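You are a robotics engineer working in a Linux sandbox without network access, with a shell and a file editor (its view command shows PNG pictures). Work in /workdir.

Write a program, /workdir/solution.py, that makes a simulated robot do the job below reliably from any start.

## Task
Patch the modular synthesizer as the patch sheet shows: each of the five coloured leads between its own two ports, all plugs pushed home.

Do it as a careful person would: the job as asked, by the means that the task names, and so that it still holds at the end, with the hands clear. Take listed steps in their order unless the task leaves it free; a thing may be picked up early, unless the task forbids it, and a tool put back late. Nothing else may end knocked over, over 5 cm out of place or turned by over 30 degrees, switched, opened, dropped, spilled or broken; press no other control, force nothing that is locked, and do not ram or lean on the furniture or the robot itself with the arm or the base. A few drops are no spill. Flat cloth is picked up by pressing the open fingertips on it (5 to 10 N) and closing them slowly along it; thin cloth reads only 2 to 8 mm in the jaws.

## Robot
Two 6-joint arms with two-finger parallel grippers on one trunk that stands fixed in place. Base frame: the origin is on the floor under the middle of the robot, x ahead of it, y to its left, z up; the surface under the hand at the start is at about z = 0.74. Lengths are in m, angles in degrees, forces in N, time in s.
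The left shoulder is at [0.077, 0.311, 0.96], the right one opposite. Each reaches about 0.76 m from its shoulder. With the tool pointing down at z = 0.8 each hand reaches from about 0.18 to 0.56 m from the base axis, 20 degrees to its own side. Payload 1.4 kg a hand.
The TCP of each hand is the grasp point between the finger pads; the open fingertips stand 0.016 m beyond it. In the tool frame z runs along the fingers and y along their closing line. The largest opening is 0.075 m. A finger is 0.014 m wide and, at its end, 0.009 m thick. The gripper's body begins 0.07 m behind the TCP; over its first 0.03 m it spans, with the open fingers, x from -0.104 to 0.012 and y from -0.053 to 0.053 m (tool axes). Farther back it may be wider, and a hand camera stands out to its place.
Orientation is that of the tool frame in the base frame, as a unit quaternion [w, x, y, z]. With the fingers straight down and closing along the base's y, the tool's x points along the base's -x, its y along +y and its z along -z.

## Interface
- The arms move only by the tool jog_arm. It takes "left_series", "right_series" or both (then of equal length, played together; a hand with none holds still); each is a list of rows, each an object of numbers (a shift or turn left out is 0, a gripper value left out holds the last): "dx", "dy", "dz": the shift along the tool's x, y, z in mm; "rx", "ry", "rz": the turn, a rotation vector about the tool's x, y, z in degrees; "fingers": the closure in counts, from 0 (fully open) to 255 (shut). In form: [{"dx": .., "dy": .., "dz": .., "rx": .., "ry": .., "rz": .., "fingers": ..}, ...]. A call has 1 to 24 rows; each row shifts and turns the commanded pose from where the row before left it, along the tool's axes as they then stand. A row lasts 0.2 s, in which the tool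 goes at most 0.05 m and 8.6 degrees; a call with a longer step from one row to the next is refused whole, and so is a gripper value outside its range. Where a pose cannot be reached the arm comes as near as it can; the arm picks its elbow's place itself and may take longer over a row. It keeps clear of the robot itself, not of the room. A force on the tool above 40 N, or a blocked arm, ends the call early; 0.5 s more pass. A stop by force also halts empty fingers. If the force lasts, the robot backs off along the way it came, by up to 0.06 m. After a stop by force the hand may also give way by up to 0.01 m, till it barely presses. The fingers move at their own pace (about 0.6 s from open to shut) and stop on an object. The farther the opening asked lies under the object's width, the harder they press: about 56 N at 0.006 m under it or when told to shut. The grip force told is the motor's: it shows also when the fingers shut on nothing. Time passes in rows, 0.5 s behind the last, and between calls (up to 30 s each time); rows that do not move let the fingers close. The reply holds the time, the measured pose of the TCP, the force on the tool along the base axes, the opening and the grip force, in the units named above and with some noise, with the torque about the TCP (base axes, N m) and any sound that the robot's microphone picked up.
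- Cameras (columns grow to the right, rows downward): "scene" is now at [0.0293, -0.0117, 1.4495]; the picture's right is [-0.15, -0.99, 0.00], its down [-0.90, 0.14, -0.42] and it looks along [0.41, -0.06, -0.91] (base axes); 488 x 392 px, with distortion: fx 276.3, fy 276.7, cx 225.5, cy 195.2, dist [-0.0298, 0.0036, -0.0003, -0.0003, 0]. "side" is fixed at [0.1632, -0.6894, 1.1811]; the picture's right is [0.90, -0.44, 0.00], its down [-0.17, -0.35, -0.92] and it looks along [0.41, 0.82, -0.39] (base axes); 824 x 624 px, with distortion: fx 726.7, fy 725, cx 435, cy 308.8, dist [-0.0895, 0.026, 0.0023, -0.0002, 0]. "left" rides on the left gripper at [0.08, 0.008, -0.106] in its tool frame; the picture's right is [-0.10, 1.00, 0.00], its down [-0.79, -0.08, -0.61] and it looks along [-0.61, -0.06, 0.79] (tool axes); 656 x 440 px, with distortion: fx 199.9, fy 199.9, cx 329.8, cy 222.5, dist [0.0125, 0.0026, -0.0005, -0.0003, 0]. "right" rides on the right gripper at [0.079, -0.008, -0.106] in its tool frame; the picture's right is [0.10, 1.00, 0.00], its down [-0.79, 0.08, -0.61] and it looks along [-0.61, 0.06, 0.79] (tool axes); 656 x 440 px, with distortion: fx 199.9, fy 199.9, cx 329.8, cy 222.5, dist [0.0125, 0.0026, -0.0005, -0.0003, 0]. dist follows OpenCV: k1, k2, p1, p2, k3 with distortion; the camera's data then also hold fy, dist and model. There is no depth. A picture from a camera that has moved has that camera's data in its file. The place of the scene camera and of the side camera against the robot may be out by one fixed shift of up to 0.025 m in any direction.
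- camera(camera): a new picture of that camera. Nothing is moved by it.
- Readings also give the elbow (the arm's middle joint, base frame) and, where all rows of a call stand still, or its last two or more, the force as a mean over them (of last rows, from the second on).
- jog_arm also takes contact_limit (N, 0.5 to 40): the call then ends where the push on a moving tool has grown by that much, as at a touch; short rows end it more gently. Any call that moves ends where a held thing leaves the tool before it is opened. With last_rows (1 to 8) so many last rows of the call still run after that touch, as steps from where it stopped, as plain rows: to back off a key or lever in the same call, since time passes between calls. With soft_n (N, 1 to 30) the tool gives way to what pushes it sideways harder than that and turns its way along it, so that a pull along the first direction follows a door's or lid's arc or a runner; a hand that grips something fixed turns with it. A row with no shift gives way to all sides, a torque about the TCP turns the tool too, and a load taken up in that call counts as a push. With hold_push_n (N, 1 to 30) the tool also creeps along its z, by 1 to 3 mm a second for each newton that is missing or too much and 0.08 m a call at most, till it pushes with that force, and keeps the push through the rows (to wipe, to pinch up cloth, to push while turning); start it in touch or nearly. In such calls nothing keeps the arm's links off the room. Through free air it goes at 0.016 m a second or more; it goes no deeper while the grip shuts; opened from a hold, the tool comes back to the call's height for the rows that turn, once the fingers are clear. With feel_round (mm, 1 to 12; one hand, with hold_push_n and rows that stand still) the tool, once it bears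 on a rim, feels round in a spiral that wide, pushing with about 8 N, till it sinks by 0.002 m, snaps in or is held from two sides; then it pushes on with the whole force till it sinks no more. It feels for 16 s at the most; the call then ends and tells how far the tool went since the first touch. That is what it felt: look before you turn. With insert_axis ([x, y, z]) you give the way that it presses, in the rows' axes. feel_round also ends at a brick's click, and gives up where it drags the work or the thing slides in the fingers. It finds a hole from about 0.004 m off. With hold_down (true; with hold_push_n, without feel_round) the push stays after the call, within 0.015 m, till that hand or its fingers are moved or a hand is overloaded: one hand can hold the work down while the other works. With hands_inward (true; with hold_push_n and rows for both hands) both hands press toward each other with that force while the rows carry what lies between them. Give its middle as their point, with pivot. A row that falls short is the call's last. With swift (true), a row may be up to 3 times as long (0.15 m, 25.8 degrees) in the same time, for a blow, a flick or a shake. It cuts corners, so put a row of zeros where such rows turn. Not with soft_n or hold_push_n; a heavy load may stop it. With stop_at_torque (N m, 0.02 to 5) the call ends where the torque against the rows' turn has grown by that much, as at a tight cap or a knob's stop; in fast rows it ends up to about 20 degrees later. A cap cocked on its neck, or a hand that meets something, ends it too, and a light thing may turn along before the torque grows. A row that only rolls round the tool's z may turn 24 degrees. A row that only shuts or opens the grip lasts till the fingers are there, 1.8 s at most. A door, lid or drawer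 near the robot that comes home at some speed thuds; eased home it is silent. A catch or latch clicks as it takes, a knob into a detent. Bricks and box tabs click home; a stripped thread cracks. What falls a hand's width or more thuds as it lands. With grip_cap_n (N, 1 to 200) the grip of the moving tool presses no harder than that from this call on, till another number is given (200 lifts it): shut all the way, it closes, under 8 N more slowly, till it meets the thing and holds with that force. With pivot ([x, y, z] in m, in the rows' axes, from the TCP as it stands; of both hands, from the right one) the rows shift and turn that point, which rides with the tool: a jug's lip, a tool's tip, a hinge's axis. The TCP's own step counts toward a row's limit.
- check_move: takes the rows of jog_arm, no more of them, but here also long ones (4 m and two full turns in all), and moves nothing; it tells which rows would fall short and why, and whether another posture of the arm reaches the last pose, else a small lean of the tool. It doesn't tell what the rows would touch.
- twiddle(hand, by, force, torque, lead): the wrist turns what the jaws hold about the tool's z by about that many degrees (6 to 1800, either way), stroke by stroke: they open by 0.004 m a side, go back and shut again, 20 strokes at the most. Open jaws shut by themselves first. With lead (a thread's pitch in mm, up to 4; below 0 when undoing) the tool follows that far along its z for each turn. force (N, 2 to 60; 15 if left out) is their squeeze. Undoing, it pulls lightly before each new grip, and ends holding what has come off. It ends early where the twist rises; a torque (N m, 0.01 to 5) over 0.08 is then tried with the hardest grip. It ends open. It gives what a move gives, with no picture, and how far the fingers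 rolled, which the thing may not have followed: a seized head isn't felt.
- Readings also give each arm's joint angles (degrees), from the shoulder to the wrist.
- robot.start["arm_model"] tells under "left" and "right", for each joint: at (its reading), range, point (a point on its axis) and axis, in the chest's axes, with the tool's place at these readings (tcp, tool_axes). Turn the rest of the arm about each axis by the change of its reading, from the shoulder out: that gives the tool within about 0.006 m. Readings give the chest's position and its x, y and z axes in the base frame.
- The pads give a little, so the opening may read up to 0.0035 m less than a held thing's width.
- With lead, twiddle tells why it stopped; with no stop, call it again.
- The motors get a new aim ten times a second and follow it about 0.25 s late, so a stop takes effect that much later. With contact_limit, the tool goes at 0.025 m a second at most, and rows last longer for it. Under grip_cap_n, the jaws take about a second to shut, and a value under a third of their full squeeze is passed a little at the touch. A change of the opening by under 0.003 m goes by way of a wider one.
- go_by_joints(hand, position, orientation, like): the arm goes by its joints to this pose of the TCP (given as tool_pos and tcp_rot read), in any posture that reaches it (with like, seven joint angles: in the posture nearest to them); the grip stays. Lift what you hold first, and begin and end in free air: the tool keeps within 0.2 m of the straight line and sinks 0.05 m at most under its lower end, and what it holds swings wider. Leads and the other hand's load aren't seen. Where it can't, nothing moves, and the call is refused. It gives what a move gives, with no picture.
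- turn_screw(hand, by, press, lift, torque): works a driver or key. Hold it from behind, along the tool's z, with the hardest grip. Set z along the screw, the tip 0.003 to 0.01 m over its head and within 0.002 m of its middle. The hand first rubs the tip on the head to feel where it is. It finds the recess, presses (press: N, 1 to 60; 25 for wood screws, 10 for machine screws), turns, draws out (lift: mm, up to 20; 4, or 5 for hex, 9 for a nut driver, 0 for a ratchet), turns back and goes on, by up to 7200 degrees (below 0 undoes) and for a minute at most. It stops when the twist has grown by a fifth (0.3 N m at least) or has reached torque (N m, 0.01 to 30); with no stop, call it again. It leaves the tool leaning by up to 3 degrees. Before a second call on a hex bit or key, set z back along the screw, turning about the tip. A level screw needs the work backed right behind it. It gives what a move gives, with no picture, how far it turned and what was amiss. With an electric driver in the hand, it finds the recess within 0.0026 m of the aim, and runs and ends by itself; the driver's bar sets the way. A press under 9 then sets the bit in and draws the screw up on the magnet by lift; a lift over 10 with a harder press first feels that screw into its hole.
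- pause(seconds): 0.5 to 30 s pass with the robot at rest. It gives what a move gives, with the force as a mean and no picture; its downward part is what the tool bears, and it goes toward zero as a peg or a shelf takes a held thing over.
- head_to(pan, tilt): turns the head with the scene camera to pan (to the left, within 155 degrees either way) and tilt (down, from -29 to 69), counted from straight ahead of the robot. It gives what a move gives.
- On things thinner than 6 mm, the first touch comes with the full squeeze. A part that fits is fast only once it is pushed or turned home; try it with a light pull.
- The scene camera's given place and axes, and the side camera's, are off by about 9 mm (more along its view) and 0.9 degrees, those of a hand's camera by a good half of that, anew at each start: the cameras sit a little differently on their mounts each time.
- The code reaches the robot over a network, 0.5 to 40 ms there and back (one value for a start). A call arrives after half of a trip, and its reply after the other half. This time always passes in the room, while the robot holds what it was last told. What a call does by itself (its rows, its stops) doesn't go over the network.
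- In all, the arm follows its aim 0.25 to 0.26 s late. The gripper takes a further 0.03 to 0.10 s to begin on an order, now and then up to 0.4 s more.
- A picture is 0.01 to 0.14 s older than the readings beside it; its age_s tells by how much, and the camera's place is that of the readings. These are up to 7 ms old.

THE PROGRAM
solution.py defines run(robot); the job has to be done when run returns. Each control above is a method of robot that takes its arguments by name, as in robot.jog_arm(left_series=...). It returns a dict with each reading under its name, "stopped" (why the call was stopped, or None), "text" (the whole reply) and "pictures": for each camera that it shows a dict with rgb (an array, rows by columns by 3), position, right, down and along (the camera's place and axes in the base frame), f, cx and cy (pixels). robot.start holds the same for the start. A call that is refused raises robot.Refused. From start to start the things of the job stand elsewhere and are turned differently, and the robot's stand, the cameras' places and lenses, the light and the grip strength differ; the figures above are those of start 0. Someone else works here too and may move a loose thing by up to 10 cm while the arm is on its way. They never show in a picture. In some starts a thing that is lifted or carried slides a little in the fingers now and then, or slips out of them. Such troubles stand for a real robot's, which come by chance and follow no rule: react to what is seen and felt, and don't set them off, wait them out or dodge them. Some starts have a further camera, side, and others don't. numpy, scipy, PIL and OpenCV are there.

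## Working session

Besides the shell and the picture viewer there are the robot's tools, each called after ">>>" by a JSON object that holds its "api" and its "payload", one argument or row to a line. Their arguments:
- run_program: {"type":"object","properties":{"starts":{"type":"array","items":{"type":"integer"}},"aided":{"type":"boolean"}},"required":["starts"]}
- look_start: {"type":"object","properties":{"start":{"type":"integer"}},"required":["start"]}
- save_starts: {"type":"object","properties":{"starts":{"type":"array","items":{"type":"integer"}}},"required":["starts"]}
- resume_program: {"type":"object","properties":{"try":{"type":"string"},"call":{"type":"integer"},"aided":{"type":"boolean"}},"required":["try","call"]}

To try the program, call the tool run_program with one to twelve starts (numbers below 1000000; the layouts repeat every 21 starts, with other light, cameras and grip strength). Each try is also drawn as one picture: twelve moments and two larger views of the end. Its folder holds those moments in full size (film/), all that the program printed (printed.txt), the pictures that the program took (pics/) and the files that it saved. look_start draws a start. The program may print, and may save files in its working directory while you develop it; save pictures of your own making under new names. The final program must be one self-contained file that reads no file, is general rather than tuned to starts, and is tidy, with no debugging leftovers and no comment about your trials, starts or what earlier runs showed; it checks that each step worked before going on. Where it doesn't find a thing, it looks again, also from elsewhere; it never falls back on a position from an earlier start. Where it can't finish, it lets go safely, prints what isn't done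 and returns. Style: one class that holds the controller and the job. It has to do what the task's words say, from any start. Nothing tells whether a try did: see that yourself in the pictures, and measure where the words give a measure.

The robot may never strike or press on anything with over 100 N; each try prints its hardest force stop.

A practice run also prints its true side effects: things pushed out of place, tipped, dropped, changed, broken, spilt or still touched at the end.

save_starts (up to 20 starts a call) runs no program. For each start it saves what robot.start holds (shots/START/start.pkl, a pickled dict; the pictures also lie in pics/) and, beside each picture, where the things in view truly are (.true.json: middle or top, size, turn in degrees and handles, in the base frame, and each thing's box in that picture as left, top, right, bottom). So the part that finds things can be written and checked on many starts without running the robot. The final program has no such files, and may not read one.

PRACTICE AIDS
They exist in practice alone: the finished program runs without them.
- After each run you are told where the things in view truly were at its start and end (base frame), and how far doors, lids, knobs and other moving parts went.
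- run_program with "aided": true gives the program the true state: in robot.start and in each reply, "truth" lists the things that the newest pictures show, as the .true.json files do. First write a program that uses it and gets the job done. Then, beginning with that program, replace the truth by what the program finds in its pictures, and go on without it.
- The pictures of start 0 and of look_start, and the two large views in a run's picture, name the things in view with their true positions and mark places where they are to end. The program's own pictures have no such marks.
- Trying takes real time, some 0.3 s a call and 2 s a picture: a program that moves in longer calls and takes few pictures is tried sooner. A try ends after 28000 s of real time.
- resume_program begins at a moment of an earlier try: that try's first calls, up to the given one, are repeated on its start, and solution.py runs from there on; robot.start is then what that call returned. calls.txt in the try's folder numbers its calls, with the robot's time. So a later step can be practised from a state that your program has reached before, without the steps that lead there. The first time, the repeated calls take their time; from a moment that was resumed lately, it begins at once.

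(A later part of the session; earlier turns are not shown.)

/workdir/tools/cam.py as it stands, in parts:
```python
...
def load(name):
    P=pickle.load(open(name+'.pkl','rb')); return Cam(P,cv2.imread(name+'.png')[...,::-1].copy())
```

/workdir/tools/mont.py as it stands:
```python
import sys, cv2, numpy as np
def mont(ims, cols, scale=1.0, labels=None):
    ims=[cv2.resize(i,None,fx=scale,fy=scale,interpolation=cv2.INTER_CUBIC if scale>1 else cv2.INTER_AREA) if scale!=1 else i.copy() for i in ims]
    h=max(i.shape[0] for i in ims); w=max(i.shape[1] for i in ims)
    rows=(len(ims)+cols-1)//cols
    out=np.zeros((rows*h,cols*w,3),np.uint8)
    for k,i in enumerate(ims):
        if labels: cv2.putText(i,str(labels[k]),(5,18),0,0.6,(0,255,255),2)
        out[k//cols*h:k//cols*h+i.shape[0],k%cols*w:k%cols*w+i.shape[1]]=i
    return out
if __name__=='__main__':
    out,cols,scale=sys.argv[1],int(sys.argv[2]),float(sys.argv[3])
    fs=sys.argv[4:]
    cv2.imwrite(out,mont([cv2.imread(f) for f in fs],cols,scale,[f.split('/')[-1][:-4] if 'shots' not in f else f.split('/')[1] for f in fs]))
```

View /workdir/v/a.png

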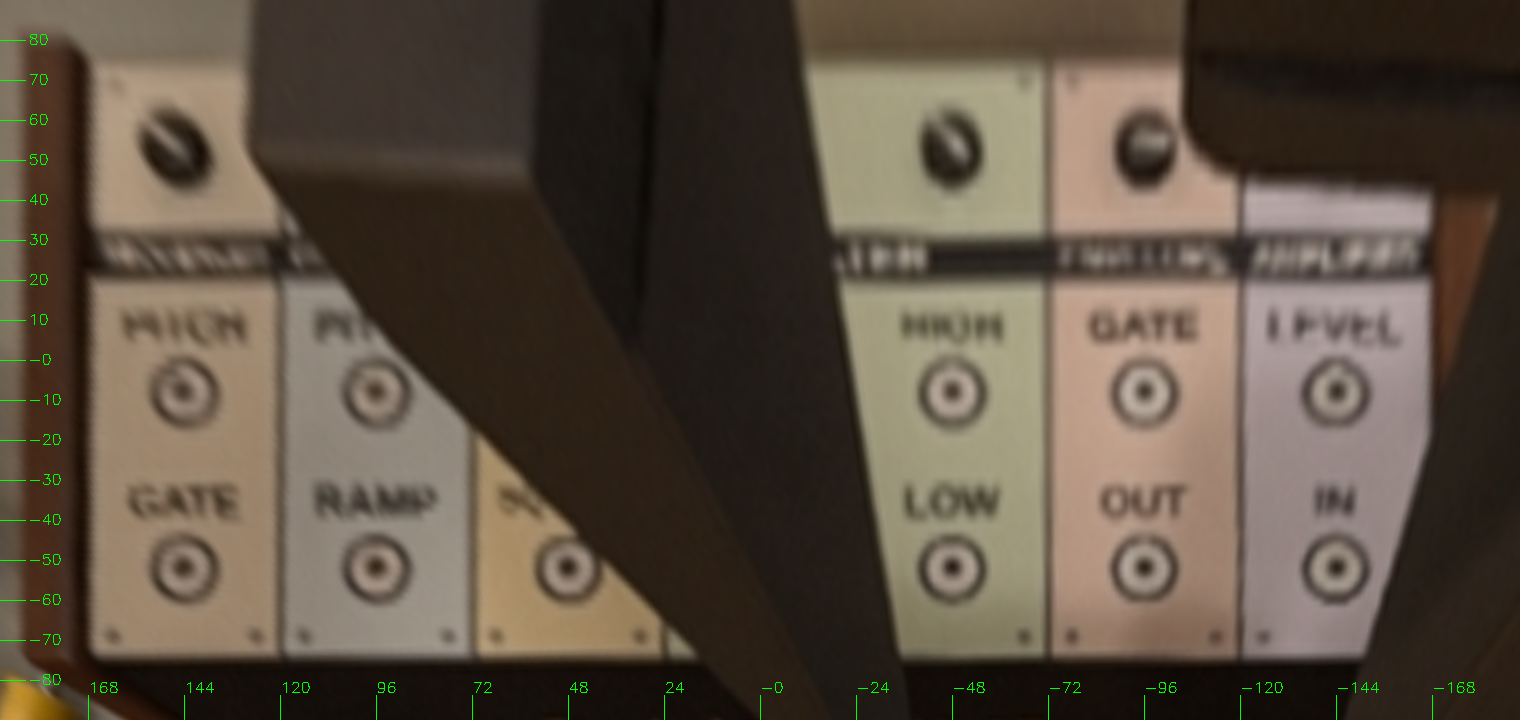

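```bash
mkdir -p /workdir/src; cd /workdir; cat > src/a_head.py <<'E'
"""Patches the modular synthesizer with two arms."""
from itertools import combinations
from types import SimpleNamespace

import cv2
import numpy as np
from scipy.optimize import least_squares
from scipy.spatial.transform import Rotation

X, Y, Z = np.eye(3)
HANDS = ("left", "right")
OTHER = {"left": "right", "right": "left"}
SIDE = {"left": 1, "right": -1}

TABLE_Z = 0.74
PANEL_Z = 0.7895

# The panel's ports from left to right, back row first, and the patch sheet's list.
PORT_NAMES = (
    "SEQUENCER PITCH", "OSCILLATOR PITCH", "WOBBLE SINE", "FILTER CUTOFF",
    "FILTER HIGH", "ENVELOPE GATE", "AMPLIFIER LEVEL",
    "SEQUENCER GATE", "OSCILLATOR RAMP", "WOBBLE SQUARE", "FILTER IN",
    "FILTER LOW", "ENVELOPE OUT", "AMPLIFIER IN")
PORTS = {name: np.array([(-0.008, -0.052)[i // 7], 0.048 * (3 - i % 7), 0.0])
         for i, name in enumerate(PORT_NAMES)}
PATCH = {
    "red": ("SEQUENCER PITCH", "OSCILLATOR PITCH"),
    "green": ("WOBBLE SINE", "FILTER CUTOFF"),
    "yellow": ("OSCILLATOR RAMP", "FILTER IN"),
    "white": ("ENVELOPE OUT", "AMPLIFIER LEVEL"),
    "blue": ("FILTER LOW", "AMPLIFIER IN"),
}
KNOBS = [np.array([0.050, 0.048 * (3 - i), 0.0]) for i in range(7)]
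TEXEL = 0.00025
TEXTURE_HALF = (0.095, 0.19)


def turn(axis, degrees):
    return Rotation.from_rotvec(np.radians(degrees) * axis).as_matrix()


def frame(position, axes=np.eye(3)):
    pose = np.eye(4)
    pose[:3, :3], pose[:3, 3] = axes, position
    return pose


def carry(pose, points):
    return np.asarray(points) @ pose[:3, :3].T + pose[:3, 3]


def nudge(pose, twist):
    """Shifts a pose and turns it about its own origin; the twist is in base axes."""
    return frame(pose[:3, 3] + twist[:3],
                 Rotation.from_rotvec(twist[3:]).as_matrix() @ pose[:3, :3])


def twist_between(start, end):
    return np.r_[end[:3, 3] - start[:3, 3],
                 Rotation.from_matrix(end[:3, :3] @ start[:3, :3].T).as_rotvec()]


def tool_pose(position, yaw, pitch):
    """Fingers down, leaning by pitch toward the compass direction yaw."""
    return frame(position, turn(Z, yaw) @ turn(Y, 180 - pitch))


def heading(degrees):
    return turn(Z, degrees) @ X


def bearing(vector):
    return np.degrees(np.arctan2(vector[1], vector[0]))


def unit(vector):
    return vector / np.linalg.norm(vector, axis=-1, keepdims=True)


def blur(image, sigma):
    return cv2.GaussianBlur(image, (0, 0), sigma)


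def make_view(picture):
    """A picture without distortion, with its lens and its camera's pose."""
    lens = np.array([[picture["f"], 0, picture["cx"]],
                     [0, picture.get("fy", picture["f"]), picture["cy"]], [0, 0, 1]])
    rgb = np.asarray(picture["rgb"], np.float32) / 255
    maps = cv2.initUndistortRectifyMap(lens, np.array(picture.get("dist", [0.0] * 5), float),
                                       None, lens, rgb.shape[1::-1], cv2.CV_32FC1)
    rgb = cv2.remap(rgb, *maps, cv2.INTER_CUBIC, borderMode=cv2.BORDER_REPLICATE).clip(0, 1)
    axes = np.array([picture["right"], picture["down"], picture["along"]]).T
    return SimpleNamespace(rgb=rgb, grey=rgb.mean(axis=2), lens=lens,
                           pose=frame(picture["position"], Rotation.from_matrix(axes).as_matrix()))


def project(view, points, pose=None):
    pose = view.pose if pose is None else pose
    local = (np.asarray(points) - pose[:3, 3]) @ pose[:3, :3] @ view.lens.T
    return local[..., :2] / np.maximum(local[..., 2:], 1e-3)


def sample(image, pixels):
    """Reads an image between its pixels; what lies outside it reads as zero."""
    flat = pixels.reshape(-1, 2).astype(np.float32)
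    padded = np.resize(flat, (-(-len(flat) // 512), 512, 2))
    values = cv2.remap(image, padded, None, cv2.INTER_LINEAR)
    return values.reshape(-1, *image.shape[2:])[:len(flat)].reshape(pixels.shape[:-1] + image.shape[2:])


def grid(xs, ys, z):
    return np.stack(np.broadcast_arrays(xs[:, None], ys[None, :], z), axis=-1)


def peak(scores):
    """The place (column, row) and height of a score map's best value."""
    row, column = np.unravel_index(scores.argmax(), scores.shape)
    place = np.array([column, row], float)
    for k, line, at in ((0, scores[row], column), (1, scores[:, column], row)):
        if 0 < at < len(line) - 1:
            a, b, c = line[at - 1:at + 2]
            place[k] += 0.5 * (a - c) / min(a - 2 * b + c, -1e-9)
    return place, scores[row, column]


def draw_panel():
    """The panel in grey, from above: rows run along its x, columns along its y."""
    xs, ys = (np.arange(-half, half, TEXEL) for half in TEXTURE_HALF)
    x, y = xs[:, None], ys[None, :]
    texture = np.full((len(xs), len(ys)), 0.7, np.float32)
    for line in (0.12, 0.072, 0.024, -0.072, -0.12):
        texture[:, abs(ys - line) < 0.0005] = 0.25
    texture[abs(xs - 0.026) < 0.0058] = 0.25
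    for name, (px, py, _) in PORTS.items():
        width = min(0.0033 * len(name.split()[1]), 0.0175)
        texture[(abs(x - px - 0.0165) < 0.0036) & (abs(y - py) < width)] = 0.48
        radius = np.hypot(x - px, y - py)
        for reach, shade in ((0.0087, 0.15), (0.0068, 0.75), (0.0021, 0.1)):
            texture[radius < reach] = shade
    for px, py, _ in KNOBS:
        texture[np.hypot(x - px - 0.002, y - py) < 0.008] = 0.15
    texture[:, abs(ys) > 0.168] = 0.28
    texture[xs < -0.0745] = 0.13
    texture[xs > 0.0745] = 0.5
    return blur(texture, 1.5)
E
cat > src/b_panel.py <<'E'


class Patcher:
    def find_synth(self, view):
        """The panel's pose and the match's quality, from a wide view."""
        step = 0.0025
        template = cv2.resize(blur(self.texture, 5), None, fx=TEXEL / step, fy=TEXEL / step,
                              interpolation=cv2.INTER_AREA)
        template = template - blur(template, 5)
        xs, ys = np.arange(-0.25, 0.25, step), np.arange(-0.5, 0.5, step)
        best = (-1, None)
        for yaw in range(-45, 46, 2):
            plane = frame([0.55, 0, PANEL_Z], turn(Z, yaw))
            flat = sample(view.grey, project(view, carry(plane, grid(xs, ys, 0.0))))
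            place, score = peak(cv2.matchTemplate(flat - blur(flat, 5), template, cv2.TM_CCOEFF_NORMED))
            if score > best[0]:
                middle = place[::-1] * step + (xs[0], ys[0]) + TEXTURE_HALF + (step - TEXEL) / 2 * 0
                best = (score, plane @ frame([*middle, 0]))
        return best[1], best[0]

    def render_panel(self, view, pose):
        """How the panel would look from a camera at this pose."""
        local = np.linalg.inv(pose) @ self.synth
        to_panel = np.array([[0, TEXEL, -TEXTURE_HALF[0]], [TEXEL, 0, -TEXTURE_HALF[1]], [0, 0, 1]])
        finer = np.array([[3, 0, 1], [0, 5, 2], [0, 0, 1]])
        height, width = view.grey.shape
        image = cv2.warpPerspective(self.texture, finer @ view.lens @ local[:3, [0, 1, 3]] @ to_panel,
                                    (3 * width, 5 * height), borderValue=0.3)
        return blur(cv2.resize(image, (width, height), interpolation=cv2.INTER_AREA), 0.7)

    def match_marks(self, view, pose, reach):
        """Finds rings and knobs near where they are expected: points, pixels, scores."""
        expected = self.render_panel(view, pose)
        limit = np.array(view.grey.shape[::-1])
        corners = np.array([[x, y, 0] for x in (-0.014, 0.016) for y in (-0.015, 0.015)])
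        points, pixels, scores = [], [], []
        steep = unit(pose[:3, 3] - self.synth[:3, 3])[2] > 0.5
        for mark in list(PORTS.values()) + KNOBS * int(steep):
            point = carry(self.synth, mark)
            box = project(view, carry(self.synth, mark + corners), pose)
            low, high = np.floor(box.min(0) - 2).astype(int), np.ceil(box.max(0) + 3).astype(int)
            if (low < 0).any() or (high > limit).any() or (high - low).min() < 6:
                continue
            first, last = np.maximum(low - reach, 0), np.minimum(high + reach, limit)
            place, score = peak(cv2.matchTemplate(
                view.grey[first[1]:last[1], first[0]:last[0]],
                expected[low[1]:high[1], low[0]:high[0]], cv2.TM_CCOEFF_NORMED))
            if score > 0.5:
                points.append(point)
                pixels.append(project(view, point, pose) + place + first - low)
                scores.append(score)
        return np.array(points), np.array(pixels), np.array(scores)

    def register(self, view, reach=24):
        """Corrects a view's pose by the marks on the panel; tells how many of them agree."""
        pose = view.pose
        spread = np.r_[[0.012] * 3, [0.05] * 3]
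        for reach, slack in ((reach, 2.5), (7, 1.2), (3, 0.7)):
            points, pixels, scores = self.match_marks(view, pose, reach)
            if len(points) < 4:
                return 0
            now = project(view, points, pose)
            slopes = np.stack([(project(view, points, nudge(pose, 1e-3 * d)) - now) * 1e3
                               for d in np.diag(spread)], axis=-1)
            triples = np.array(list(combinations(range(len(points)), 3)))
            a, b = slopes[triples].reshape(-1, 6, 6), (pixels - now)[triples].reshape(-1, 6, 1)
            a_t = a.transpose(0, 2, 1)
            guesses = np.linalg.solve(a_t @ a + 0.3 * np.eye(6), a_t @ b)[..., 0]
            misses = np.linalg.norm(np.einsum("nij,gj->gni", slopes, guesses) - (pixels - now), axis=-1)
            votes = np.maximum(1 - (misses / (1.5 * slack)) ** 2, 0) @ scores - 0.05 * (guesses ** 2).sum(1)
            good = misses[votes.argmax()] < 1.5 * slack
            offset = twist_between(view.pose, pose) / spread

            def residuals(x):
                miss = project(view, points[good], nudge(pose, x * spread)) - pixels[good]
                return np.r_[(miss * scores[good, None] ** 2).ravel(), 0.15 * (x + offset)]
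            pose = nudge(pose, spread * least_squares(residuals, np.zeros(6), loss="soft_l1", f_scale=0.3).x)
        misses = np.linalg.norm(project(view, points, pose) - pixels, axis=1)
        count = int((misses < 0.8).sum())
        view.misses = misses; view.scores = scores
        if count >= 5:
            view.pose = pose
        return count
E
cat > tools/off.py <<'E'
import sys,glob,pickle,json,time,numpy as np,cv2
sys.path.insert(0,'/workdir/tools')
from mont import mont
np.set_printoptions(precision=4,suppress=True,linewidth=200)
exec(''.join(open(f).read() for f in sorted(glob.glob('/workdir/src/[a-y]_*.py'))))
def loadv(name):
    P=pickle.load(open(name+'.pkl','rb')); P['rgb']=cv2.imread(name+'.png')[...,::-1].copy(); v=make_view(P); v.P=P; return v
def bare():
    s=Patcher.__new__(Patcher); s.texture=draw_panel(); return s
def show(rgb,g=0.7): return np.ascontiguousarray((255*rgb.clip(0,1)**g).astype(np.uint8)[...,::-1])
def fmt(t): return f"{(t[:3]*1000).round(1)} {np.degrees(t[3:]).round(2)}"
E
cat > /tmp/t.py <<'E'
exec(open('/workdir/tools/off.py').read())
s=bare()
for k in range(21):
    st=pickle.load(open(f'shots/{k}/start.pkl','rb')); v=make_view(st['pictures']['scene'])
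    t=time.time(); s.synth,sc=s.find_synth(v); p0=v.pose; n=s.register(v,6)
    print(k,s.synth[:2,3].round(3),round(bearing(s.synth[:,0])),round(float(sc),2),n,fmt(twist_between(p0,v.pose)),round(time.time()-t,2))
s.synth=frame([0.556,0.048,PANEL_Z],turn(Z,4))
for f in sorted(glob.glob('runs/004*/*_right_*.pkl')+glob.glob('runs/00[489]*/*_left_*.pkl')+glob.glob('runs/01[246]*/*_left_*.pkl')+glob.glob('runs/016*/*_right_*.pkl')):
    v=loadv(f[:-4]); p0=v.pose; n=s.register(v)
    print(f[5:-4],n,fmt(twist_between(p0,v.pose)),round(v.pose[2,3]-PANEL_Z,3),np.median(v.misses).round(2) if n else '',np.median(v.scores).round(2) if n else '')
E
python3 /tmp/t.py
```

```text
0 [0.558 0.003] -1 0.76 18 [  1.2 -12.1  -9.8] [ 0.64 -0.44  0.58] 1.04
1 [0.562 0.06 ] 3 0.64 11 [4.3 9.1 3.6] [-0.19  0.28 -0.63] 0.96
2 [ 0.567 -0.039] 3 0.71 15 [8.3 5.2 2.2] [ 0.21  0.45 -0.68] 0.9
3 [0.559 0.053] 3 0.67 15 [  9.1   2.4 -29.9] [-0.33 -0.87  0.21] 0.83
4 [ 0.555 -0.103] 1 0.59 12 [6.9 2.1 1.5] [ 0.63  0.32 -0.81] 1.02
5 [ 0.58  -0.029] 1 0.54 13 [ 33.7   3.7 -18.1] [-0.37  0.89  0.19] 0.92
6 [ 0.574 -0.045] -1 0.68 15 [ 15.9  -7.  -15.4] [0.19 0.09 0.76] 0.93
7 [ 0.581 -0.061] -3 0.67 18 [ 21.9  12.5 -17.3] [-0.28  0.28 -0.81] 0.88
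8 [ 0.548 -0.073] 3 0.65 13 [ -1.9 -10.1  14.2] [0.67 0.41 0.59] 0.9
9 [ 0.574 -0.024] 1 0.7 17 [  7.4 -10.5 -14.4] [ 0.28 -0.3   0.92] 0.91
10 [ 0.533 -0.059] -1 0.65 15 [ 11.7   5.4 -19.6] [ 0.03 -0.27 -0.47] 0.96
11 [ 0.537 -0.056] -1 0.54 9 [-5.6 10.6 -2.7] [-0.27 -0.52 -0.74] 0.95
12 [ 0.535 -0.029] -1 0.41 5 [ 4.7 -0.8  2.4] [ 0.99  0.25 -1.05] 0.77
13 [ 0.57  -0.117] 3 0.7 13 [ 6.4 -0.1  0. ] [ 0.21  0.21 -0.17] 0.98
14 [ 0.576 -0.044] 3 0.58 13 [28.8  4.9 -3.6] [-0.04  1.27 -0.3 ] 0.78
15 [0.557 0.009] -1 0.71 18 [ 12.4  16.4 -15.7] [-0.43 -0.08 -1.16] 0.99
16 [ 0.565 -0.008] 3 0.68 15 [ 8.5 -4.6  5.9] [0.11 0.6  0.49] 1.03
17 [0.563 0.006] -1 0.6 15 [ 18.6  10.2 -23.5] [-0.12 -0.12 -1.03] 1.0
18 [ 0.547 -0.027] 1 0.57 10 [18.4 -1.7  0.9] [0.18 0.92 0.05] 0.96
19 [ 0.568 -0.111] -1 0.84 21 [  7.    9.7 -10.1] [-0.11 -0.19 -0.88] 1.02
20 [0.581 0.124] -1 0.7 19 [ 26.2   8.2 -19.2] [-0.49  0.39  0.18] 1.07
004_start1/002_right_0 18 [-0.6  1.4 -3.3] [-0.86  1.52 -0.05] 0.249 0.15 0.89
004_start1/003_right_1 19 [-6.5  0.2 -5.1] [-0.85  1.79  0.13] 0.186 0.13 0.88
004_start1/004_right_2 18 [-5.9 -2.8 -9.1] [-1.49  3.02 -0.02] 0.175 0.13 0.88
004_start1/006_right_3 20 [-2.2 -2.4 -5.7] [-0.78  1.53  0.02] 0.161 0.15 0.87
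004_start1/007_right_4 19 [-6.2 -1.1 -7.7] [-1.28  2.74  0.2 ] 0.146 0.11 0.87
004_start1/008_right_5 8 [6.3 4.4 0.5] [-0.14 -0.01 -0.33] 0.148 0.11 0.86
004_start1/010_left_sidev 10 [-0.7 16.2 -1.6] [-1.49  2.65  1.8 ] 0.138 0.09 0.89
004_start1/011_right_closed 11 [-0.3  4.5 -1.9] [-1.08  1.38 -0.42] 0.211 0.11 0.9
008_start1/009_left_far 12 [-3.3 18.2  0.4] [-0.03  3.27  0.  ] 0.087 0.16 0.95
008_start1/010_left_mid 12 [-3.7 17.2 -1.5] [ 0.11  2.92 -0.15] 0.088 0.11 0.94
008_start1/011_left_near 12 [-3.9 16.9 -2.1] [ 0.11  2.86 -0.05] 0.086 0.2 0.94
009_start1/000_left_pre 9 [-4.2 17.  -2.3] [ 0.08  2.81 -0.13] 0.09 0.11 0.88
009_start1/001_left_grip 9 [-3.3 19.6 -3.6] [-0.02  2.55 -0.58] 0.089 0.27 0.89
009_start1/003_left_over 12 [-7.3 11.9 -2.4] [-1.58  2.23 -0.9 ] 0.063 0.42 0.75
012_start1/003_left_aim 7 [-7.8 10.  -2.3] [-1.7   2.77 -0.43] 0.061 0.17 0.78
012_start1/010_left_in 13 [-5.9 13.8  1.3] [-1.56  2.28 -0.69] 0.048 0.21 0.82
014_start1/000_left_home 12 [-6.5 13.5 -1.5] [-1.68  2.97 -0.93] 0.046 0.3 0.76
014_start1/001_left_open 12 [-7.6 13.2 -1.3] [-1.61  2.7  -0.68] 0.046 0.24 0.75
014_start1/002_left_back 11 [-6.7 12.8 -0.7] [-1.79  3.18 -0.58] 0.061 0.13 0.87
014_start1/003_side_left_gone 3 [0. 0. 0.] [0. 0. 0.] 0.25 1.7 0.66
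016_start1/005_right_e 7 [-12.1   6.9   5.1] [-0.97  2.51 -0.7 ] 0.186 0.19 0.92
016_start1/006_left_e 4 [0. 0. 0.] [0. 0. 0.] 0.034 0.23 0.64
```

```bash
cd /workdir; cat > /tmp/t.py <<'E'
exec(open('/workdir/tools/off.py').read())
s=bare(); s.synth=frame([0.556,0.048,PANEL_Z],turn(Z,4))
ims=[]
for f in('runs/004_start1/007_right_4','runs/004_start1/008_right_5','runs/005_start1/003_right_low'):
    v=loadv(f); print(s.register(v),v.pose[:3,3])
    for c,az in(([0.4,-0.043],-3),([0.377,0.031],8)):
        T=frame([*c,0.7455],turn(Z,az))
        im=show(sample(v.rgb,project(v,carry(T,grid(np.arange(0.012,-0.012,-0.000125),np.arange(-0.05,0.035,0.000125),0.)[...,[1,0,2]]))))
        for x in range(-50,35,5): cv2.line(im,((x+50)*8,0),((x+50)*8,8 if x%10 else 16),(0,255,0))
        for y in range(-10,11,5): cv2.line(im,(0,(12-y)*8),(10,(12-y)*8),(0,255,0))
        ims.append(im)
cv2.imwrite('v/a.png',mont(ims,2))
E
python3 /tmp/t.py
```

```text
19 [ 0.4249 -0.0667  0.936 ]
8 [ 0.3281 -0.0509  0.9379]
9 [ 0.2949 -0.0893  0.8556]
```

View /workdir/v/a.png

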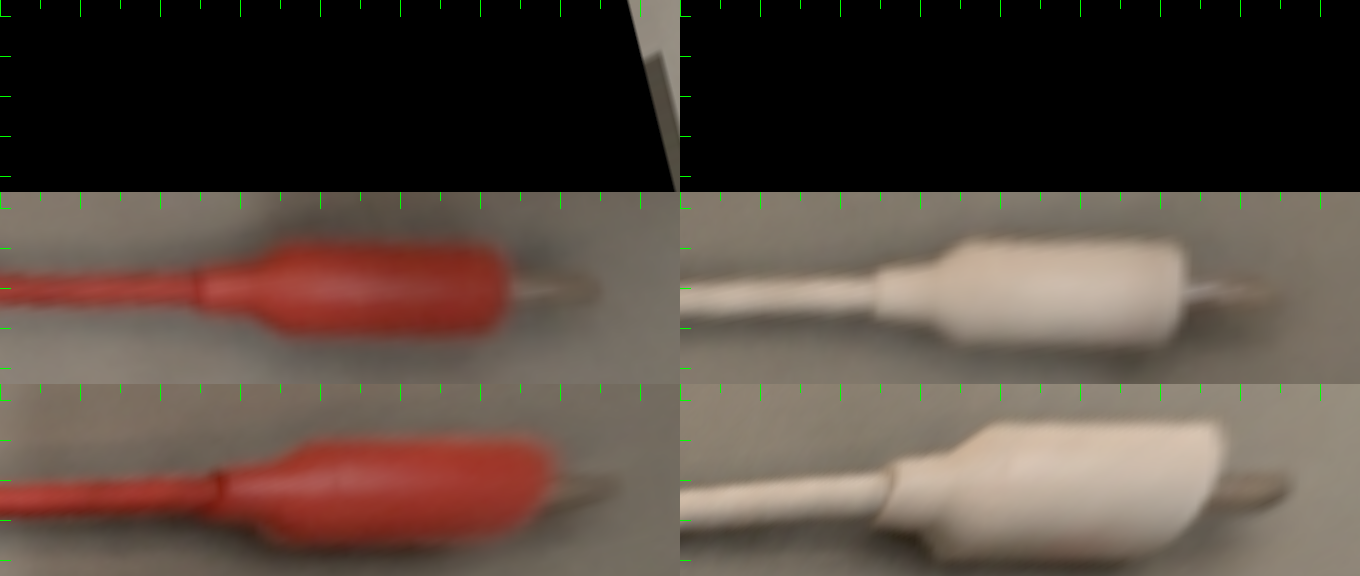

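```bash
cd /workdir; cat > /tmp/t.py <<'E'
exec(open('/workdir/tools/off.py').read())
ims=[];D={'left':[],'right':[]}
for k in range(21):
    st=pickle.load(open(f'shots/{k}/start.pkl','rb'))
    for h in HANDS:
        v=make_view(st['pictures'][h]); w,x,y,z=st[h+'_tcp_rot']; T=frame(st[h+'_tool_pos'],Rotation.from_quat([x,y,z,w]).as_matrix())
        tips=project(v,carry(T,[[0,s*.0375,.016] for s in(-1,1)]))
        c=tips.mean(0); im=cv2.getRectSubPix(show(v.rgb),(150,70),(float(c[0]),float(c[1]+12))); im=cv2.resize(im,None,fx=2,fy=2,interpolation=cv2.INTER_CUBIC)
        for t in tips: cv2.circle(im,tuple(((t-c-[0,12]+[74.5,34.5])*2+.5).round().astype(int)),2,(0,255,0),-1)
        ims.append(im)
        if k<3: print(h,v.lens[0,0],tips.round(1),(np.linalg.inv(T)@v.pose)[:3,3])
cv2.imwrite('v/a.png',mont(ims[:30],5))
E
python3 /tmp/t.py
```

```text
left 199.9 [[279.6 211.5]
 [381.6 202.8]] [ 0.0801  0.0075 -0.1067]
right 199.9 [[279.  204. ]
 [380.7 212. ]] [ 0.0807 -0.0089 -0.1066]
left 199.9 [[279.5 209.6]
 [382.3 201.1]] [ 0.0787  0.0075 -0.1064]
right 199.9 [[278.5 199.8]
 [381.5 208.4]] [ 0.0777 -0.0082 -0.1068]
left 199.9 [[279.  210.8]
 [381.4 202.4]] [ 0.0798  0.0081 -0.1061]
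right 199.9 [[276.6 202.7]
 [378.9 210.9]] [ 0.0802 -0.0069 -0.1064]
```

View /workdir/v/a.png

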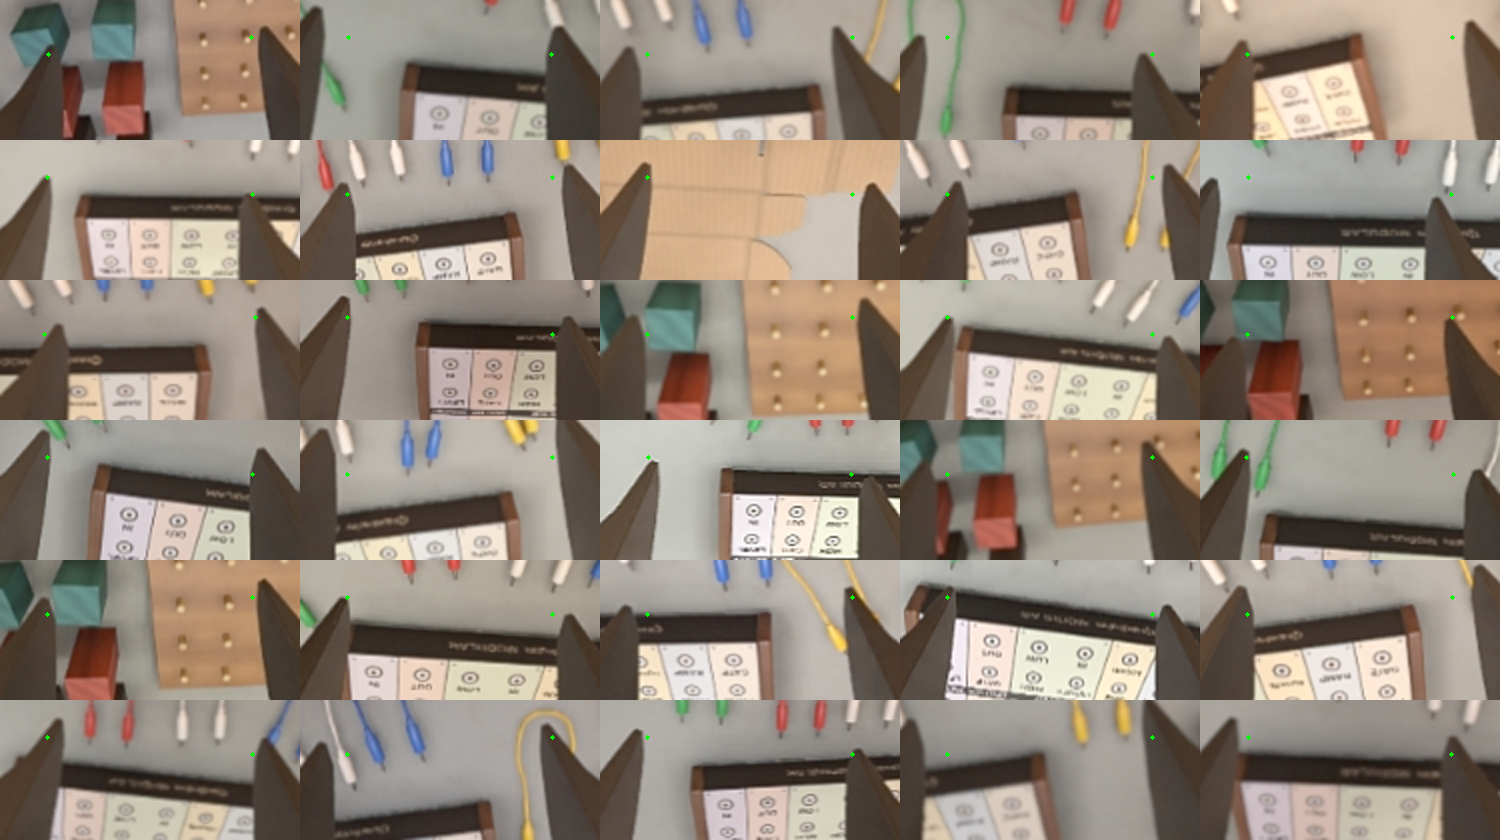

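```bash
cd /workdir; cat > src/c_motion.py <<'E'

    def __init__(self, robot):
        self.robot = robot
        self.texture = draw_panel()
        self.synth = None
        self.sounds = []
        self.arms = {}
        for hand in HANDS:
            model = robot.start["arm_model"][hand]
            chest = np.array(robot.start["chest position"])
            used = [0, 1, 3, 4, 5, 6]
            self.arms[hand] = SimpleNamespace(
                zero=np.radians(model["at"])[used], limits=np.radians(model["range"])[used],
                points=np.array(model["point"])[used] + chest, axes=unit(np.array(model["axis"])[used]),
                tool=frame(np.array(model["tcp"]) + chest,
                           Rotation.from_matrix(np.array(model["tool_axes"]).T).as_matrix()))
        self.take_readings(robot.start)
        for arm in self.arms.values():
            arm.command = arm.read

    def forward(self, hand, joints):
        """The tool's pose at these joint angles, and its twist per joint."""
        arm = self.arms[hand]
        turns = Rotation.from_rotvec(arm.axes * (joints - arm.zero)[:, None]).as_matrix()
        moved, points, axes = np.eye(4), [], []
        for point, axis, rotation in zip(arm.points, arm.axes, turns):
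            points.append(carry(moved, point))
            axes.append(moved[:3, :3] @ axis)
            moved = moved @ frame(point - rotation @ point, rotation)
        pose = moved @ arm.tool
        return pose, np.vstack([np.cross(axes, pose[:3, 3] - points).T, np.transpose(axes)])

    def inverse(self, hand, pose, seed=None):
        """Joint angles that come nearest to a pose, and by how much they miss it."""
        arm = self.arms[hand]
        joints = np.radians([0, 30, 100, 30, 90, 0]) if seed is None else seed
        weights = np.r_[1, 1, 1, 0.2, 0.2, 0.2]
        low, high = arm.limits.T + np.radians([[1, 1, 15, 1, 1, 1], [-1] * 6])
        for _ in range(40):
            reached, slopes = self.forward(hand, joints)
            miss = weights * twist_between(reached, pose)
            if np.linalg.norm(miss) < 2e-5:
                break
            slopes = slopes * weights[:, None]
            step = np.linalg.solve(slopes.T @ slopes + 1e-5 * np.eye(6), slopes.T @ miss)
            joints = np.clip(joints + step * min(1, 0.35 / abs(step).max()), low, high)
        return joints, np.linalg.norm(miss)

    def take_readings(self, reply):
        for hand, arm in self.arms.items():
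            w, x, y, z = reply[hand + "_tcp_rot"]
            arm.read = frame(reply[hand + "_tool_pos"], Rotation.from_quat([x, y, z, w]).as_matrix())
            told = np.radians(reply[hand + "_joint angles"])[[0, 1, 3, 4, 5, 6]]
            arm.joints = self.inverse(hand, arm.read, told)[0]
            arm.width = reply[hand + "_width"]
            arm.force = np.array(reply[hand + "_force"])
        self.sounds += [line for line in reply["text"].splitlines() if line.startswith("heard")]

    def play(self, paths, fingers=None, **options):
        """Sends commanded poses as rows; tells whether they ran to the end."""
        for first in range(0, max(map(len, paths.values())), 24):
            series = {}
            for hand, path in paths.items():
                arm, rows = self.arms[hand], []
                for pose in path[first:first + 24]:
                    step = np.linalg.inv(arm.command) @ pose
                    values = np.r_[1000 * step[:3, 3], Rotation.from_matrix(step[:3, :3]).as_rotvec(degrees=True)]
                    rows.append(dict(zip(("dx", "dy", "dz", "rx", "ry", "rz"), map(float, values))))
                    arm.command = pose
                if fingers is not None:
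                    rows[0]["fingers"] = fingers
                series[hand + "_series"] = rows
            reply = self.robot.jog_arm(**series, **options)
            self.take_readings(reply)
            if reply["stopped"]:
                for hand in paths:
                    self.arms[hand].command = self.arms[hand].read
                return False
        return True
E
cat > e2.py <<'E'

import pickle
def run(robot):
    s=Patcher(robot); log=[]
    def pic(cam,tag=''):
        r=robot.camera(camera=cam); P=dict(r['pictures'][cam]); P['truth']=r.get('truth')
        if cam in HANDS: a=s.arms[cam]; P.update(read=a.read,joints=a.joints,command=a.command,force=a.force)
        n=f"{len(log):03d}_{cam}_{tag}"; log.append(n)
        cv2.imwrite(n+'.png',P['rgb'][...,::-1]); pickle.dump({k:v for k,v in P.items() if k!='rgb'},open(n+'.pkl','wb')); return P
    def go(h,T):
        a=s.arms[h]; t=twist_between(a.command,T); n=int(max(1,np.ceil(np.linalg.norm(t[:3])/.04),np.ceil(np.linalg.norm(t[3:])/.13)))
        s.play({h:[nudge(a.command,t*k/n) for k in range(1,n+1)]})
        print(h,'cmd-read q',np.degrees(s.inverse(h,T,a.joints)[0]-a.joints).round(2),'mm',(1000*(T-a.read)[:3,3]).round(1),np.degrees(a.joints).round(),a.force)
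    for h in HANDS:
        T=tool_pose([0.33,0.3*SIDE[h],0.98],0,5); x,y,z,w=Rotation.from_matrix(T[:3,:3]).as_quat()
        r=robot.go_by_joints(hand=h,position=list(map(float,T[:3,3])),orientation=[float(v) for v in(w,x,y,z)]); s.take_readings(r); s.arms[h].command=T; print(r['time'],[l for l in r['text'].split('\n') if not l.startswith(('left_','right_'))]); go(h,T)
    robot.head_to(pan=0,tilt=58)
    c=s.find_synth(make_view(pic('scene')))[0][:3,3]; print(c)
    for h in HANDS:
        g=SIDE[h]; pic(h,'park')
        for p,yaw,pit in(([.42,.2,.95],-20,10),([.38,.05,.86],0,15),([.38,.05,.80],0,15),([.38,.05,.78],0,15),([.36,.06,.85],-50,58),([.40,.02,.85],-50,58),([.40,.02,.83],-70,58)):
            go(h,tool_pose(np.array(p)*[1,g,1],yaw*g,pit)); pic(h)
        for d in([-.08,0,.07],[-.02,0,.07],[-.02,0,.04],[-.016,0,.04],[-.016,.004,.04],[-.02,-.002,.04],[-.02,0,.045],[-.06,0,.035]):
            go(h,tool_pose(c+d+Y*.048*g,-30*g,58)); pic(h,'port')
        go(h,tool_pose([0.33,0.3*g,0.98],0,5))
E
cat src/[a-y]_*.py e2.py > solution.py
```

```text
(no output)
```

>>> {"api": "run_program", "payload": {
  "starts": [13,14],
  "aided": true
}}

```text
start 13: the program ran to its end; ended at 48 s after 70 calls; force stops 0; side effects: none; picture: runs/017_start13/film.png
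truly, at the start (base frame, m): red synth lead middle [0.334, -0.188, 0.743]; red plug middle [0.428, -0.163, 0.746], turned -88.0 degrees; red plug middle [0.43, -0.205, 0.746], turned -88.0 degrees; yellow synth lead middle [0.438, 0.114, 0.743]; yellow plug middle [0.532, 0.139, 0.746], turned -88.0 degrees; yellow plug middle [0.534, 0.097, 0.746], turned -88.0 degrees; green synth lead middle [0.314, -0.285, 0.743]; green plug middle [0.411, -0.27, 0.746], turned -94.0 degrees; green plug middle [0.409, -0.312, 0.746], turned -94.0 degrees; blue synth lead middle [0.3, -0.046, 0.743]; blue plug middle [0.392, -0.012, 0.746], turned -82.0 degrees; blue plug middle [0.398, -0.053, 0.746], turned -82.0 degrees; white synth lead middle [0.323, -0.112, 0.743]; white plug middle [0.418, -0.086, 0.746], turned -87.0 degrees; white plug middle [0.42, -0.128, 0.746], turned -87.0 degrees; low block middle [0.305, 0.218, 0.755], turned -94.0 degrees
truly, at the end (base frame, m): red synth lead middle [0.334, -0.188, 0.743]; red plug middle [0.428, -0.163, 0.746], turned -88.0 degrees; red plug middle [0.43, -0.205, 0.746], turned -88.0 degrees; yellow synth lead middle [0.438, 0.114, 0.743]; yellow plug middle [0.532, 0.139, 0.746], turned -88.0 degrees; yellow plug middle [0.534, 0.097, 0.746], turned -88.0 degrees; green synth lead middle [0.314, -0.285, 0.743]; green plug middle [0.411, -0.27, 0.746], turned -94.0 degrees; green plug middle [0.409, -0.312, 0.746], turned -94.0 degrees; blue synth lead middle [0.3, -0.046, 0.743]; blue plug middle [0.392, -0.012, 0.746], turned -82.0 degrees; blue plug middle [0.398, -0.053, 0.746], turned -82.0 degrees; white synth lead middle [0.323, -0.112, 0.743]; white plug middle [0.418, -0.086, 0.746], turned -87.0 degrees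; white plug middle [0.42, -0.128, 0.746], turned -87.0 degrees; short block middle [0.385, 0.295, 0.767], turned -97.0 degrees
] [ 38.  50.  87. -15.  97.   4.] [ 1.6 -2.  -1. ]
left cmd-read q [ 0.33  0.06 -0.42  0.47  0.25  0.31] mm [-1.3 -2.8  0.8] [ 39.  50.  87. -14.  97.   4.] [-0.4  0.9  0.2]
left cmd-read q [ 0.14 -0.47 -0.2   0.67  0.18  0.27] mm [-0.6 -1.   4.2] [ 39.  50.  87. -14.  97.   4.] [ 6.6 -5.2 -2.8]
left cmd-read q [ 0.14 -0.43 -0.05  0.14  0.19  0.29] mm [ 0.  -1.4  4.2] [ 42.  45.  98. -20. 100.   6.] [ 5.8 -3.5 -2.3]
left cmd-read q [-0.13  0.15 -0.86  0.76 -0.01 -0.01] mm [0.5 0.6 3.1] [  0.   4. 100.  70.  90.   0.] [-1.  -0.8 -2.2]
right cmd-read q [ 0.23  0.53 -0.72  0.2  -0.02 -0.24] mm [ 1.8  1.9 -0.1] [15. 22. 83. 64. 89. -4.] [-9.3 -2.4 -3. ]
right cmd-read q [ 0.07  0.31  0.27 -0.6   0.06  0.18] mm [ 0.2  0.7 -3.1] [38. 30. 93. 46. 99. 37.] [-4.7 -3.9  0. ]
right cmd-read q [-0.09  0.28  0.61 -0.72  0.13 -0.09] mm [-0.7 -1.9 -4.2] [38. 35. 98. 34. 99. 37.] [0.8 0.1 1.5]
right cmd-read q [-0.12  0.26  0.5  -0.77  0.11 -0.13] mm [ 0.  -1.6 -3.5] [ 38.  38. 100.  30.  99.  37.] [-1.1  0.   1.2]
right cmd-read q [-0.18 -0.39  0.38 -0.41 -0.24 -0.19] mm [ 0.  -0.8  1.7] [ 34.   9. 149. -35.  77.  -9.] [ 2.9  1.6 -0.3]
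right cmd-read q [ 0.23  0.31 -0.58  0.54  0.25  0.32] mm [ 0.4  1.9 -0.6] [ 35.  18. 137. -32.  78.  -8.] [-3.1 -3.4  0.8]
right cmd-read q [-0.17  0.34 -0.6   0.67 -0.27 -0.5 ] mm [ 1.5 -0.1 -0.8] [ 30.  24. 131. -27.  57. -24.] [-4.1 -0.9  0.1]
right cmd-read q [-0.23 -0.43 -0.34  0.33  0.17  0.45] mm [ 2.4 -1.4  4.2] [ 13.  19. 133. -28.  76. -10.] [ 0.5  0.7 -0.9]
right cmd-read q [-0.12  0.67 -0.65  0.06 -0.16  0.18] mm [ 2.4 -0.  -1.7] [ 11.  27. 118. -22.  74. -10.] [-6.  -2.3  0.9]
right cmd-read q [-0.1   0.38  0.14 -0.47 -0.21  0.08] mm [-0.4 -0.3 -2.6] [ 11.  32. 119. -27.  74. -10.] [2.  1.5 1.8]
right cmd-read q [-0.1   0.38 -0.46 -0.13 -0.11  0.04] mm [ 2.3 -0.  -0.1] [ 11.  33. 118. -27.  74. -10.] [-3.2 -1.2  1.6]
right cmd-read q [ 0.11  0.48 -0.23 -0.2   0.04  0.32] mm [ 0.5  1.3 -2.1] [ 11.  33. 118. -27.  74. -10.] [-0.8 -0.7  0.5]
right cmd-read q [-0.26 -0.24  0.33 -0.4  -0.19  0.06] mm [ 0.  -1.7  1.3] [ 11.  33. 118. -28.  74. -10.] [ 1.8  0.8 -0.5]
right cmd-read q [-0.21 -0.4   0.05  0.2  -0.03  0.04] mm [ 0.4 -1.6  2.5] [ 11.  32. 118. -27.  74. -10.] [ 1.2  0.9 -4.6]
right cmd-read q [ 0.23 -0.49  0.49 -0.64  0.21  0.36] mm [-0.6  1.5  2.9] [ 12.  28. 129. -33.  75. -10.] [ 4.   0.5 -1.6]
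right cmd-read q [ 0.01  0.14 -0.26  0.27  0.36  0.23] mm [ 0.  -0.8  0.5] [ -0.   4. 100.  71.  90.  -0.] [-4.5  1.  -2.8]

start 14: the program ran to its end; ended at 46 s after 70 calls; force stops 0; side effects: none; picture: runs/017_start14/film.png
truly, at the start (base frame, m): red synth lead middle [0.299, -0.079, 0.744]; red plug middle [0.387, -0.081, 0.746], turned -109.0 degrees; red plug middle [0.395, -0.119, 0.746], turned -104.0 degrees; yellow synth lead middle [0.352, 0.184, 0.743]; yellow plug middle [0.444, 0.215, 0.746], turned -84.0 degrees; yellow plug middle [0.449, 0.174, 0.746], turned -84.0 degrees; green synth lead middle [0.278, -0.193, 0.743]; green plug middle [0.369, -0.158, 0.746], turned -81.0 degrees; green plug middle [0.376, -0.199, 0.746], turned -81.0 degrees; blue synth lead middle [0.254, 0.029, 0.743]; blue plug middle [0.352, 0.036, 0.746], turned -98.0 degrees; blue plug middle [0.345, -0.01, 0.746], turned -102.0 degrees; white synth lead middle [0.315, -0.024, 0.744]; white plug middle [0.416, 0.003, 0.746], turned -85.0 degrees; white plug middle [0.405, -0.035, 0.746], turned -81.0 degrees; low block middle [0.305, 0.318, 0.755], turned -94.0 degrees
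truly, at the end (base frame, m): red synth lead middle [0.299, -0.079, 0.744]; red plug middle [0.387, -0.081, 0.746], turned -109.0 degrees; red plug middle [0.395, -0.119, 0.746], turned -104.0 degrees; yellow synth lead middle [0.352, 0.184, 0.743]; yellow plug middle [0.444, 0.215, 0.746], turned -84.0 degrees; yellow plug middle [0.449, 0.174, 0.746], turned -84.0 degrees; green synth lead middle [0.278, -0.193, 0.743]; green plug middle [0.369, -0.158, 0.746], turned -81.0 degrees; green plug middle [0.376, -0.199, 0.746], turned -81.0 degrees; blue synth lead middle [0.254, 0.029, 0.743]; blue plug middle [0.352, 0.036, 0.746], turned -98.0 degrees; blue plug middle [0.345, -0.01, 0.746], turned -102.0 degrees; white synth lead middle [0.315, -0.024, 0.744]; white plug middle [0.416, 0.003, 0.746], turned -85.0 degrees; white plug middle [0.405, -0.035, 0.746], turned -81.0 degrees; short block middle [0.385, 0.318, 0.767], turned -86.0 degrees
 1.  -0.5] [ 31.  44.  99. -21.  91.   0.] [ 3.6 -2.8 -1.4]
left cmd-read q [ 0.29 -0.12  0.02  0.28  0.26  0.39] mm [-1.8 -1.8  0.2] [ 31.  44.  99. -21.  91.   0.] [ 1.4 -0.4  0.6]
left cmd-read q [ 0.09 -0.48 -0.06  0.59  0.02  0.32] mm [-0.8 -0.8  3.2] [ 31.  43.  99. -20.  91.   0.] [ 3.8 -2.1 -2.4]
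left cmd-read q [ 0.35 -0.4  -0.05  0.13  0.47  0.66] mm [-0.6 -2.5  3.6] [ 34.  39. 110. -26.  93.   2.] [ 5.9 -2.1 -1.8]
left cmd-read q [-0.28  0.76 -1.43  0.48  0.33 -0.06] mm [4.3 2.3 2.6] [  0.   4. 101.  71.  90.   0.] [ 1.9  0.1 -1.3]
right cmd-read q [ 0.    0.49 -1.26  0.56 -0.   -0.1 ] mm [3.  0.8 2.5] [16. 23. 84. 64. 89. -4.] [-6.6 -2.2 -2.4]
right cmd-read q [ 0.19  1.04 -1.2   0.1   0.42  0.37] mm [ 3.6  3.2 -1.7] [38. 29. 94. 45. 99. 37.] [-3.4 -2.1 -1.2]
right cmd-read q [ 0.14  0.95 -0.14 -0.39  0.45  0.12] mm [ 0.2 -0.2 -5.7] [38. 35. 99. 34. 99. 37.] [0.6 0.9 3. ]
right cmd-read q [ 0.04  0.81 -0.21 -0.44  0.32  0.02] mm [ 1.   0.  -4.5] [ 38.  37. 101.  30.  99.  37.] [-2.1 -0.9  1. ]
right cmd-read q [-0.17  0.05 -0.04 -0.5  -0.28 -0.03] mm [1.5 0.6 1.5] [ 34.   9. 149. -35.  77.  -9.] [ 2.2  1.8 -0.7]
right cmd-read q [ 0.26  0.66 -0.7   0.15  0.1   0.44] mm [ 0.9  3.1 -1.2] [ 35.  18. 137. -32.  78.  -8.] [-3.2 -3.2  0.6]
right cmd-read q [-0.17  0.67 -0.8   0.46 -0.46  0.01] mm [ 1.8  0.9 -1.4] [ 30.  24. 131. -26.  57. -24.] [-3.2 -1.1  1.5]
right cmd-read q [ 0.31  0.02 -1.1   1.23  0.67  0.32] mm [2.5 2.1 2.7] [ 23.  23. 127. -28.  84.  -4.] [-1.2 -0.3 -0.8]
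right cmd-read q [ 0.03  0.63 -1.24  0.97  0.08 -0.19] mm [ 3.   1.1 -0.6] [ 20.  32. 112. -21.  82.  -5.] [-4.8 -1.1  0.5]
right cmd-read q [-0.04  0.63 -0.67  0.22  0.05 -0.23] mm [ 2.2  0.1 -2.1] [ 20.  36. 113. -26.  82.  -5.] [0.7 0.1 3.8]
right cmd-read q [-0.16  0.38 -0.83  0.63 -0.05 -0.29] mm [ 2.8 -0.6 -0.2] [ 20.  37. 112. -26.  82.  -5.] [-3.2 -0.1  0.7]
right cmd-read q [ 0.03  0.29 -0.41  0.53  0.24 -0.13] mm [ 0.5 -0.3 -1.8] [ 21.  37. 111. -26.  82.  -5.] [-6.3 -2.8  1.9]
right cmd-read q [-0.13 -0.47  0.05  0.09  0.15 -0.27] mm [ 1.3 -1.5  3.6] [ 20.  37. 112. -26.  82.  -5.] [ 1.9  1.4 -1.7]
right cmd-read q [-0.06 -0.43 -0.24  0.54  0.16 -0.06] mm [ 1.2 -0.6  3.6] [ 20.  36. 112. -26.  82.  -5.] [ 4.9  2.1 -2.7]
right cmd-read q [ 0.1  -0.63  0.35 -0.03  0.24  0.16] mm [-0.6  0.1  3.3] [ 22.  32. 122. -32.  83.  -4.] [ 5.2  2.1 -2.3]
right cmd-read q [-0.24 -0.06 -0.45  0.66  0.33 -0.02] mm [-0.9 -2.1  2.3] [  0.   5. 100.  71.  90.  -0.] [ 1.7 -0.6  0.4]
```

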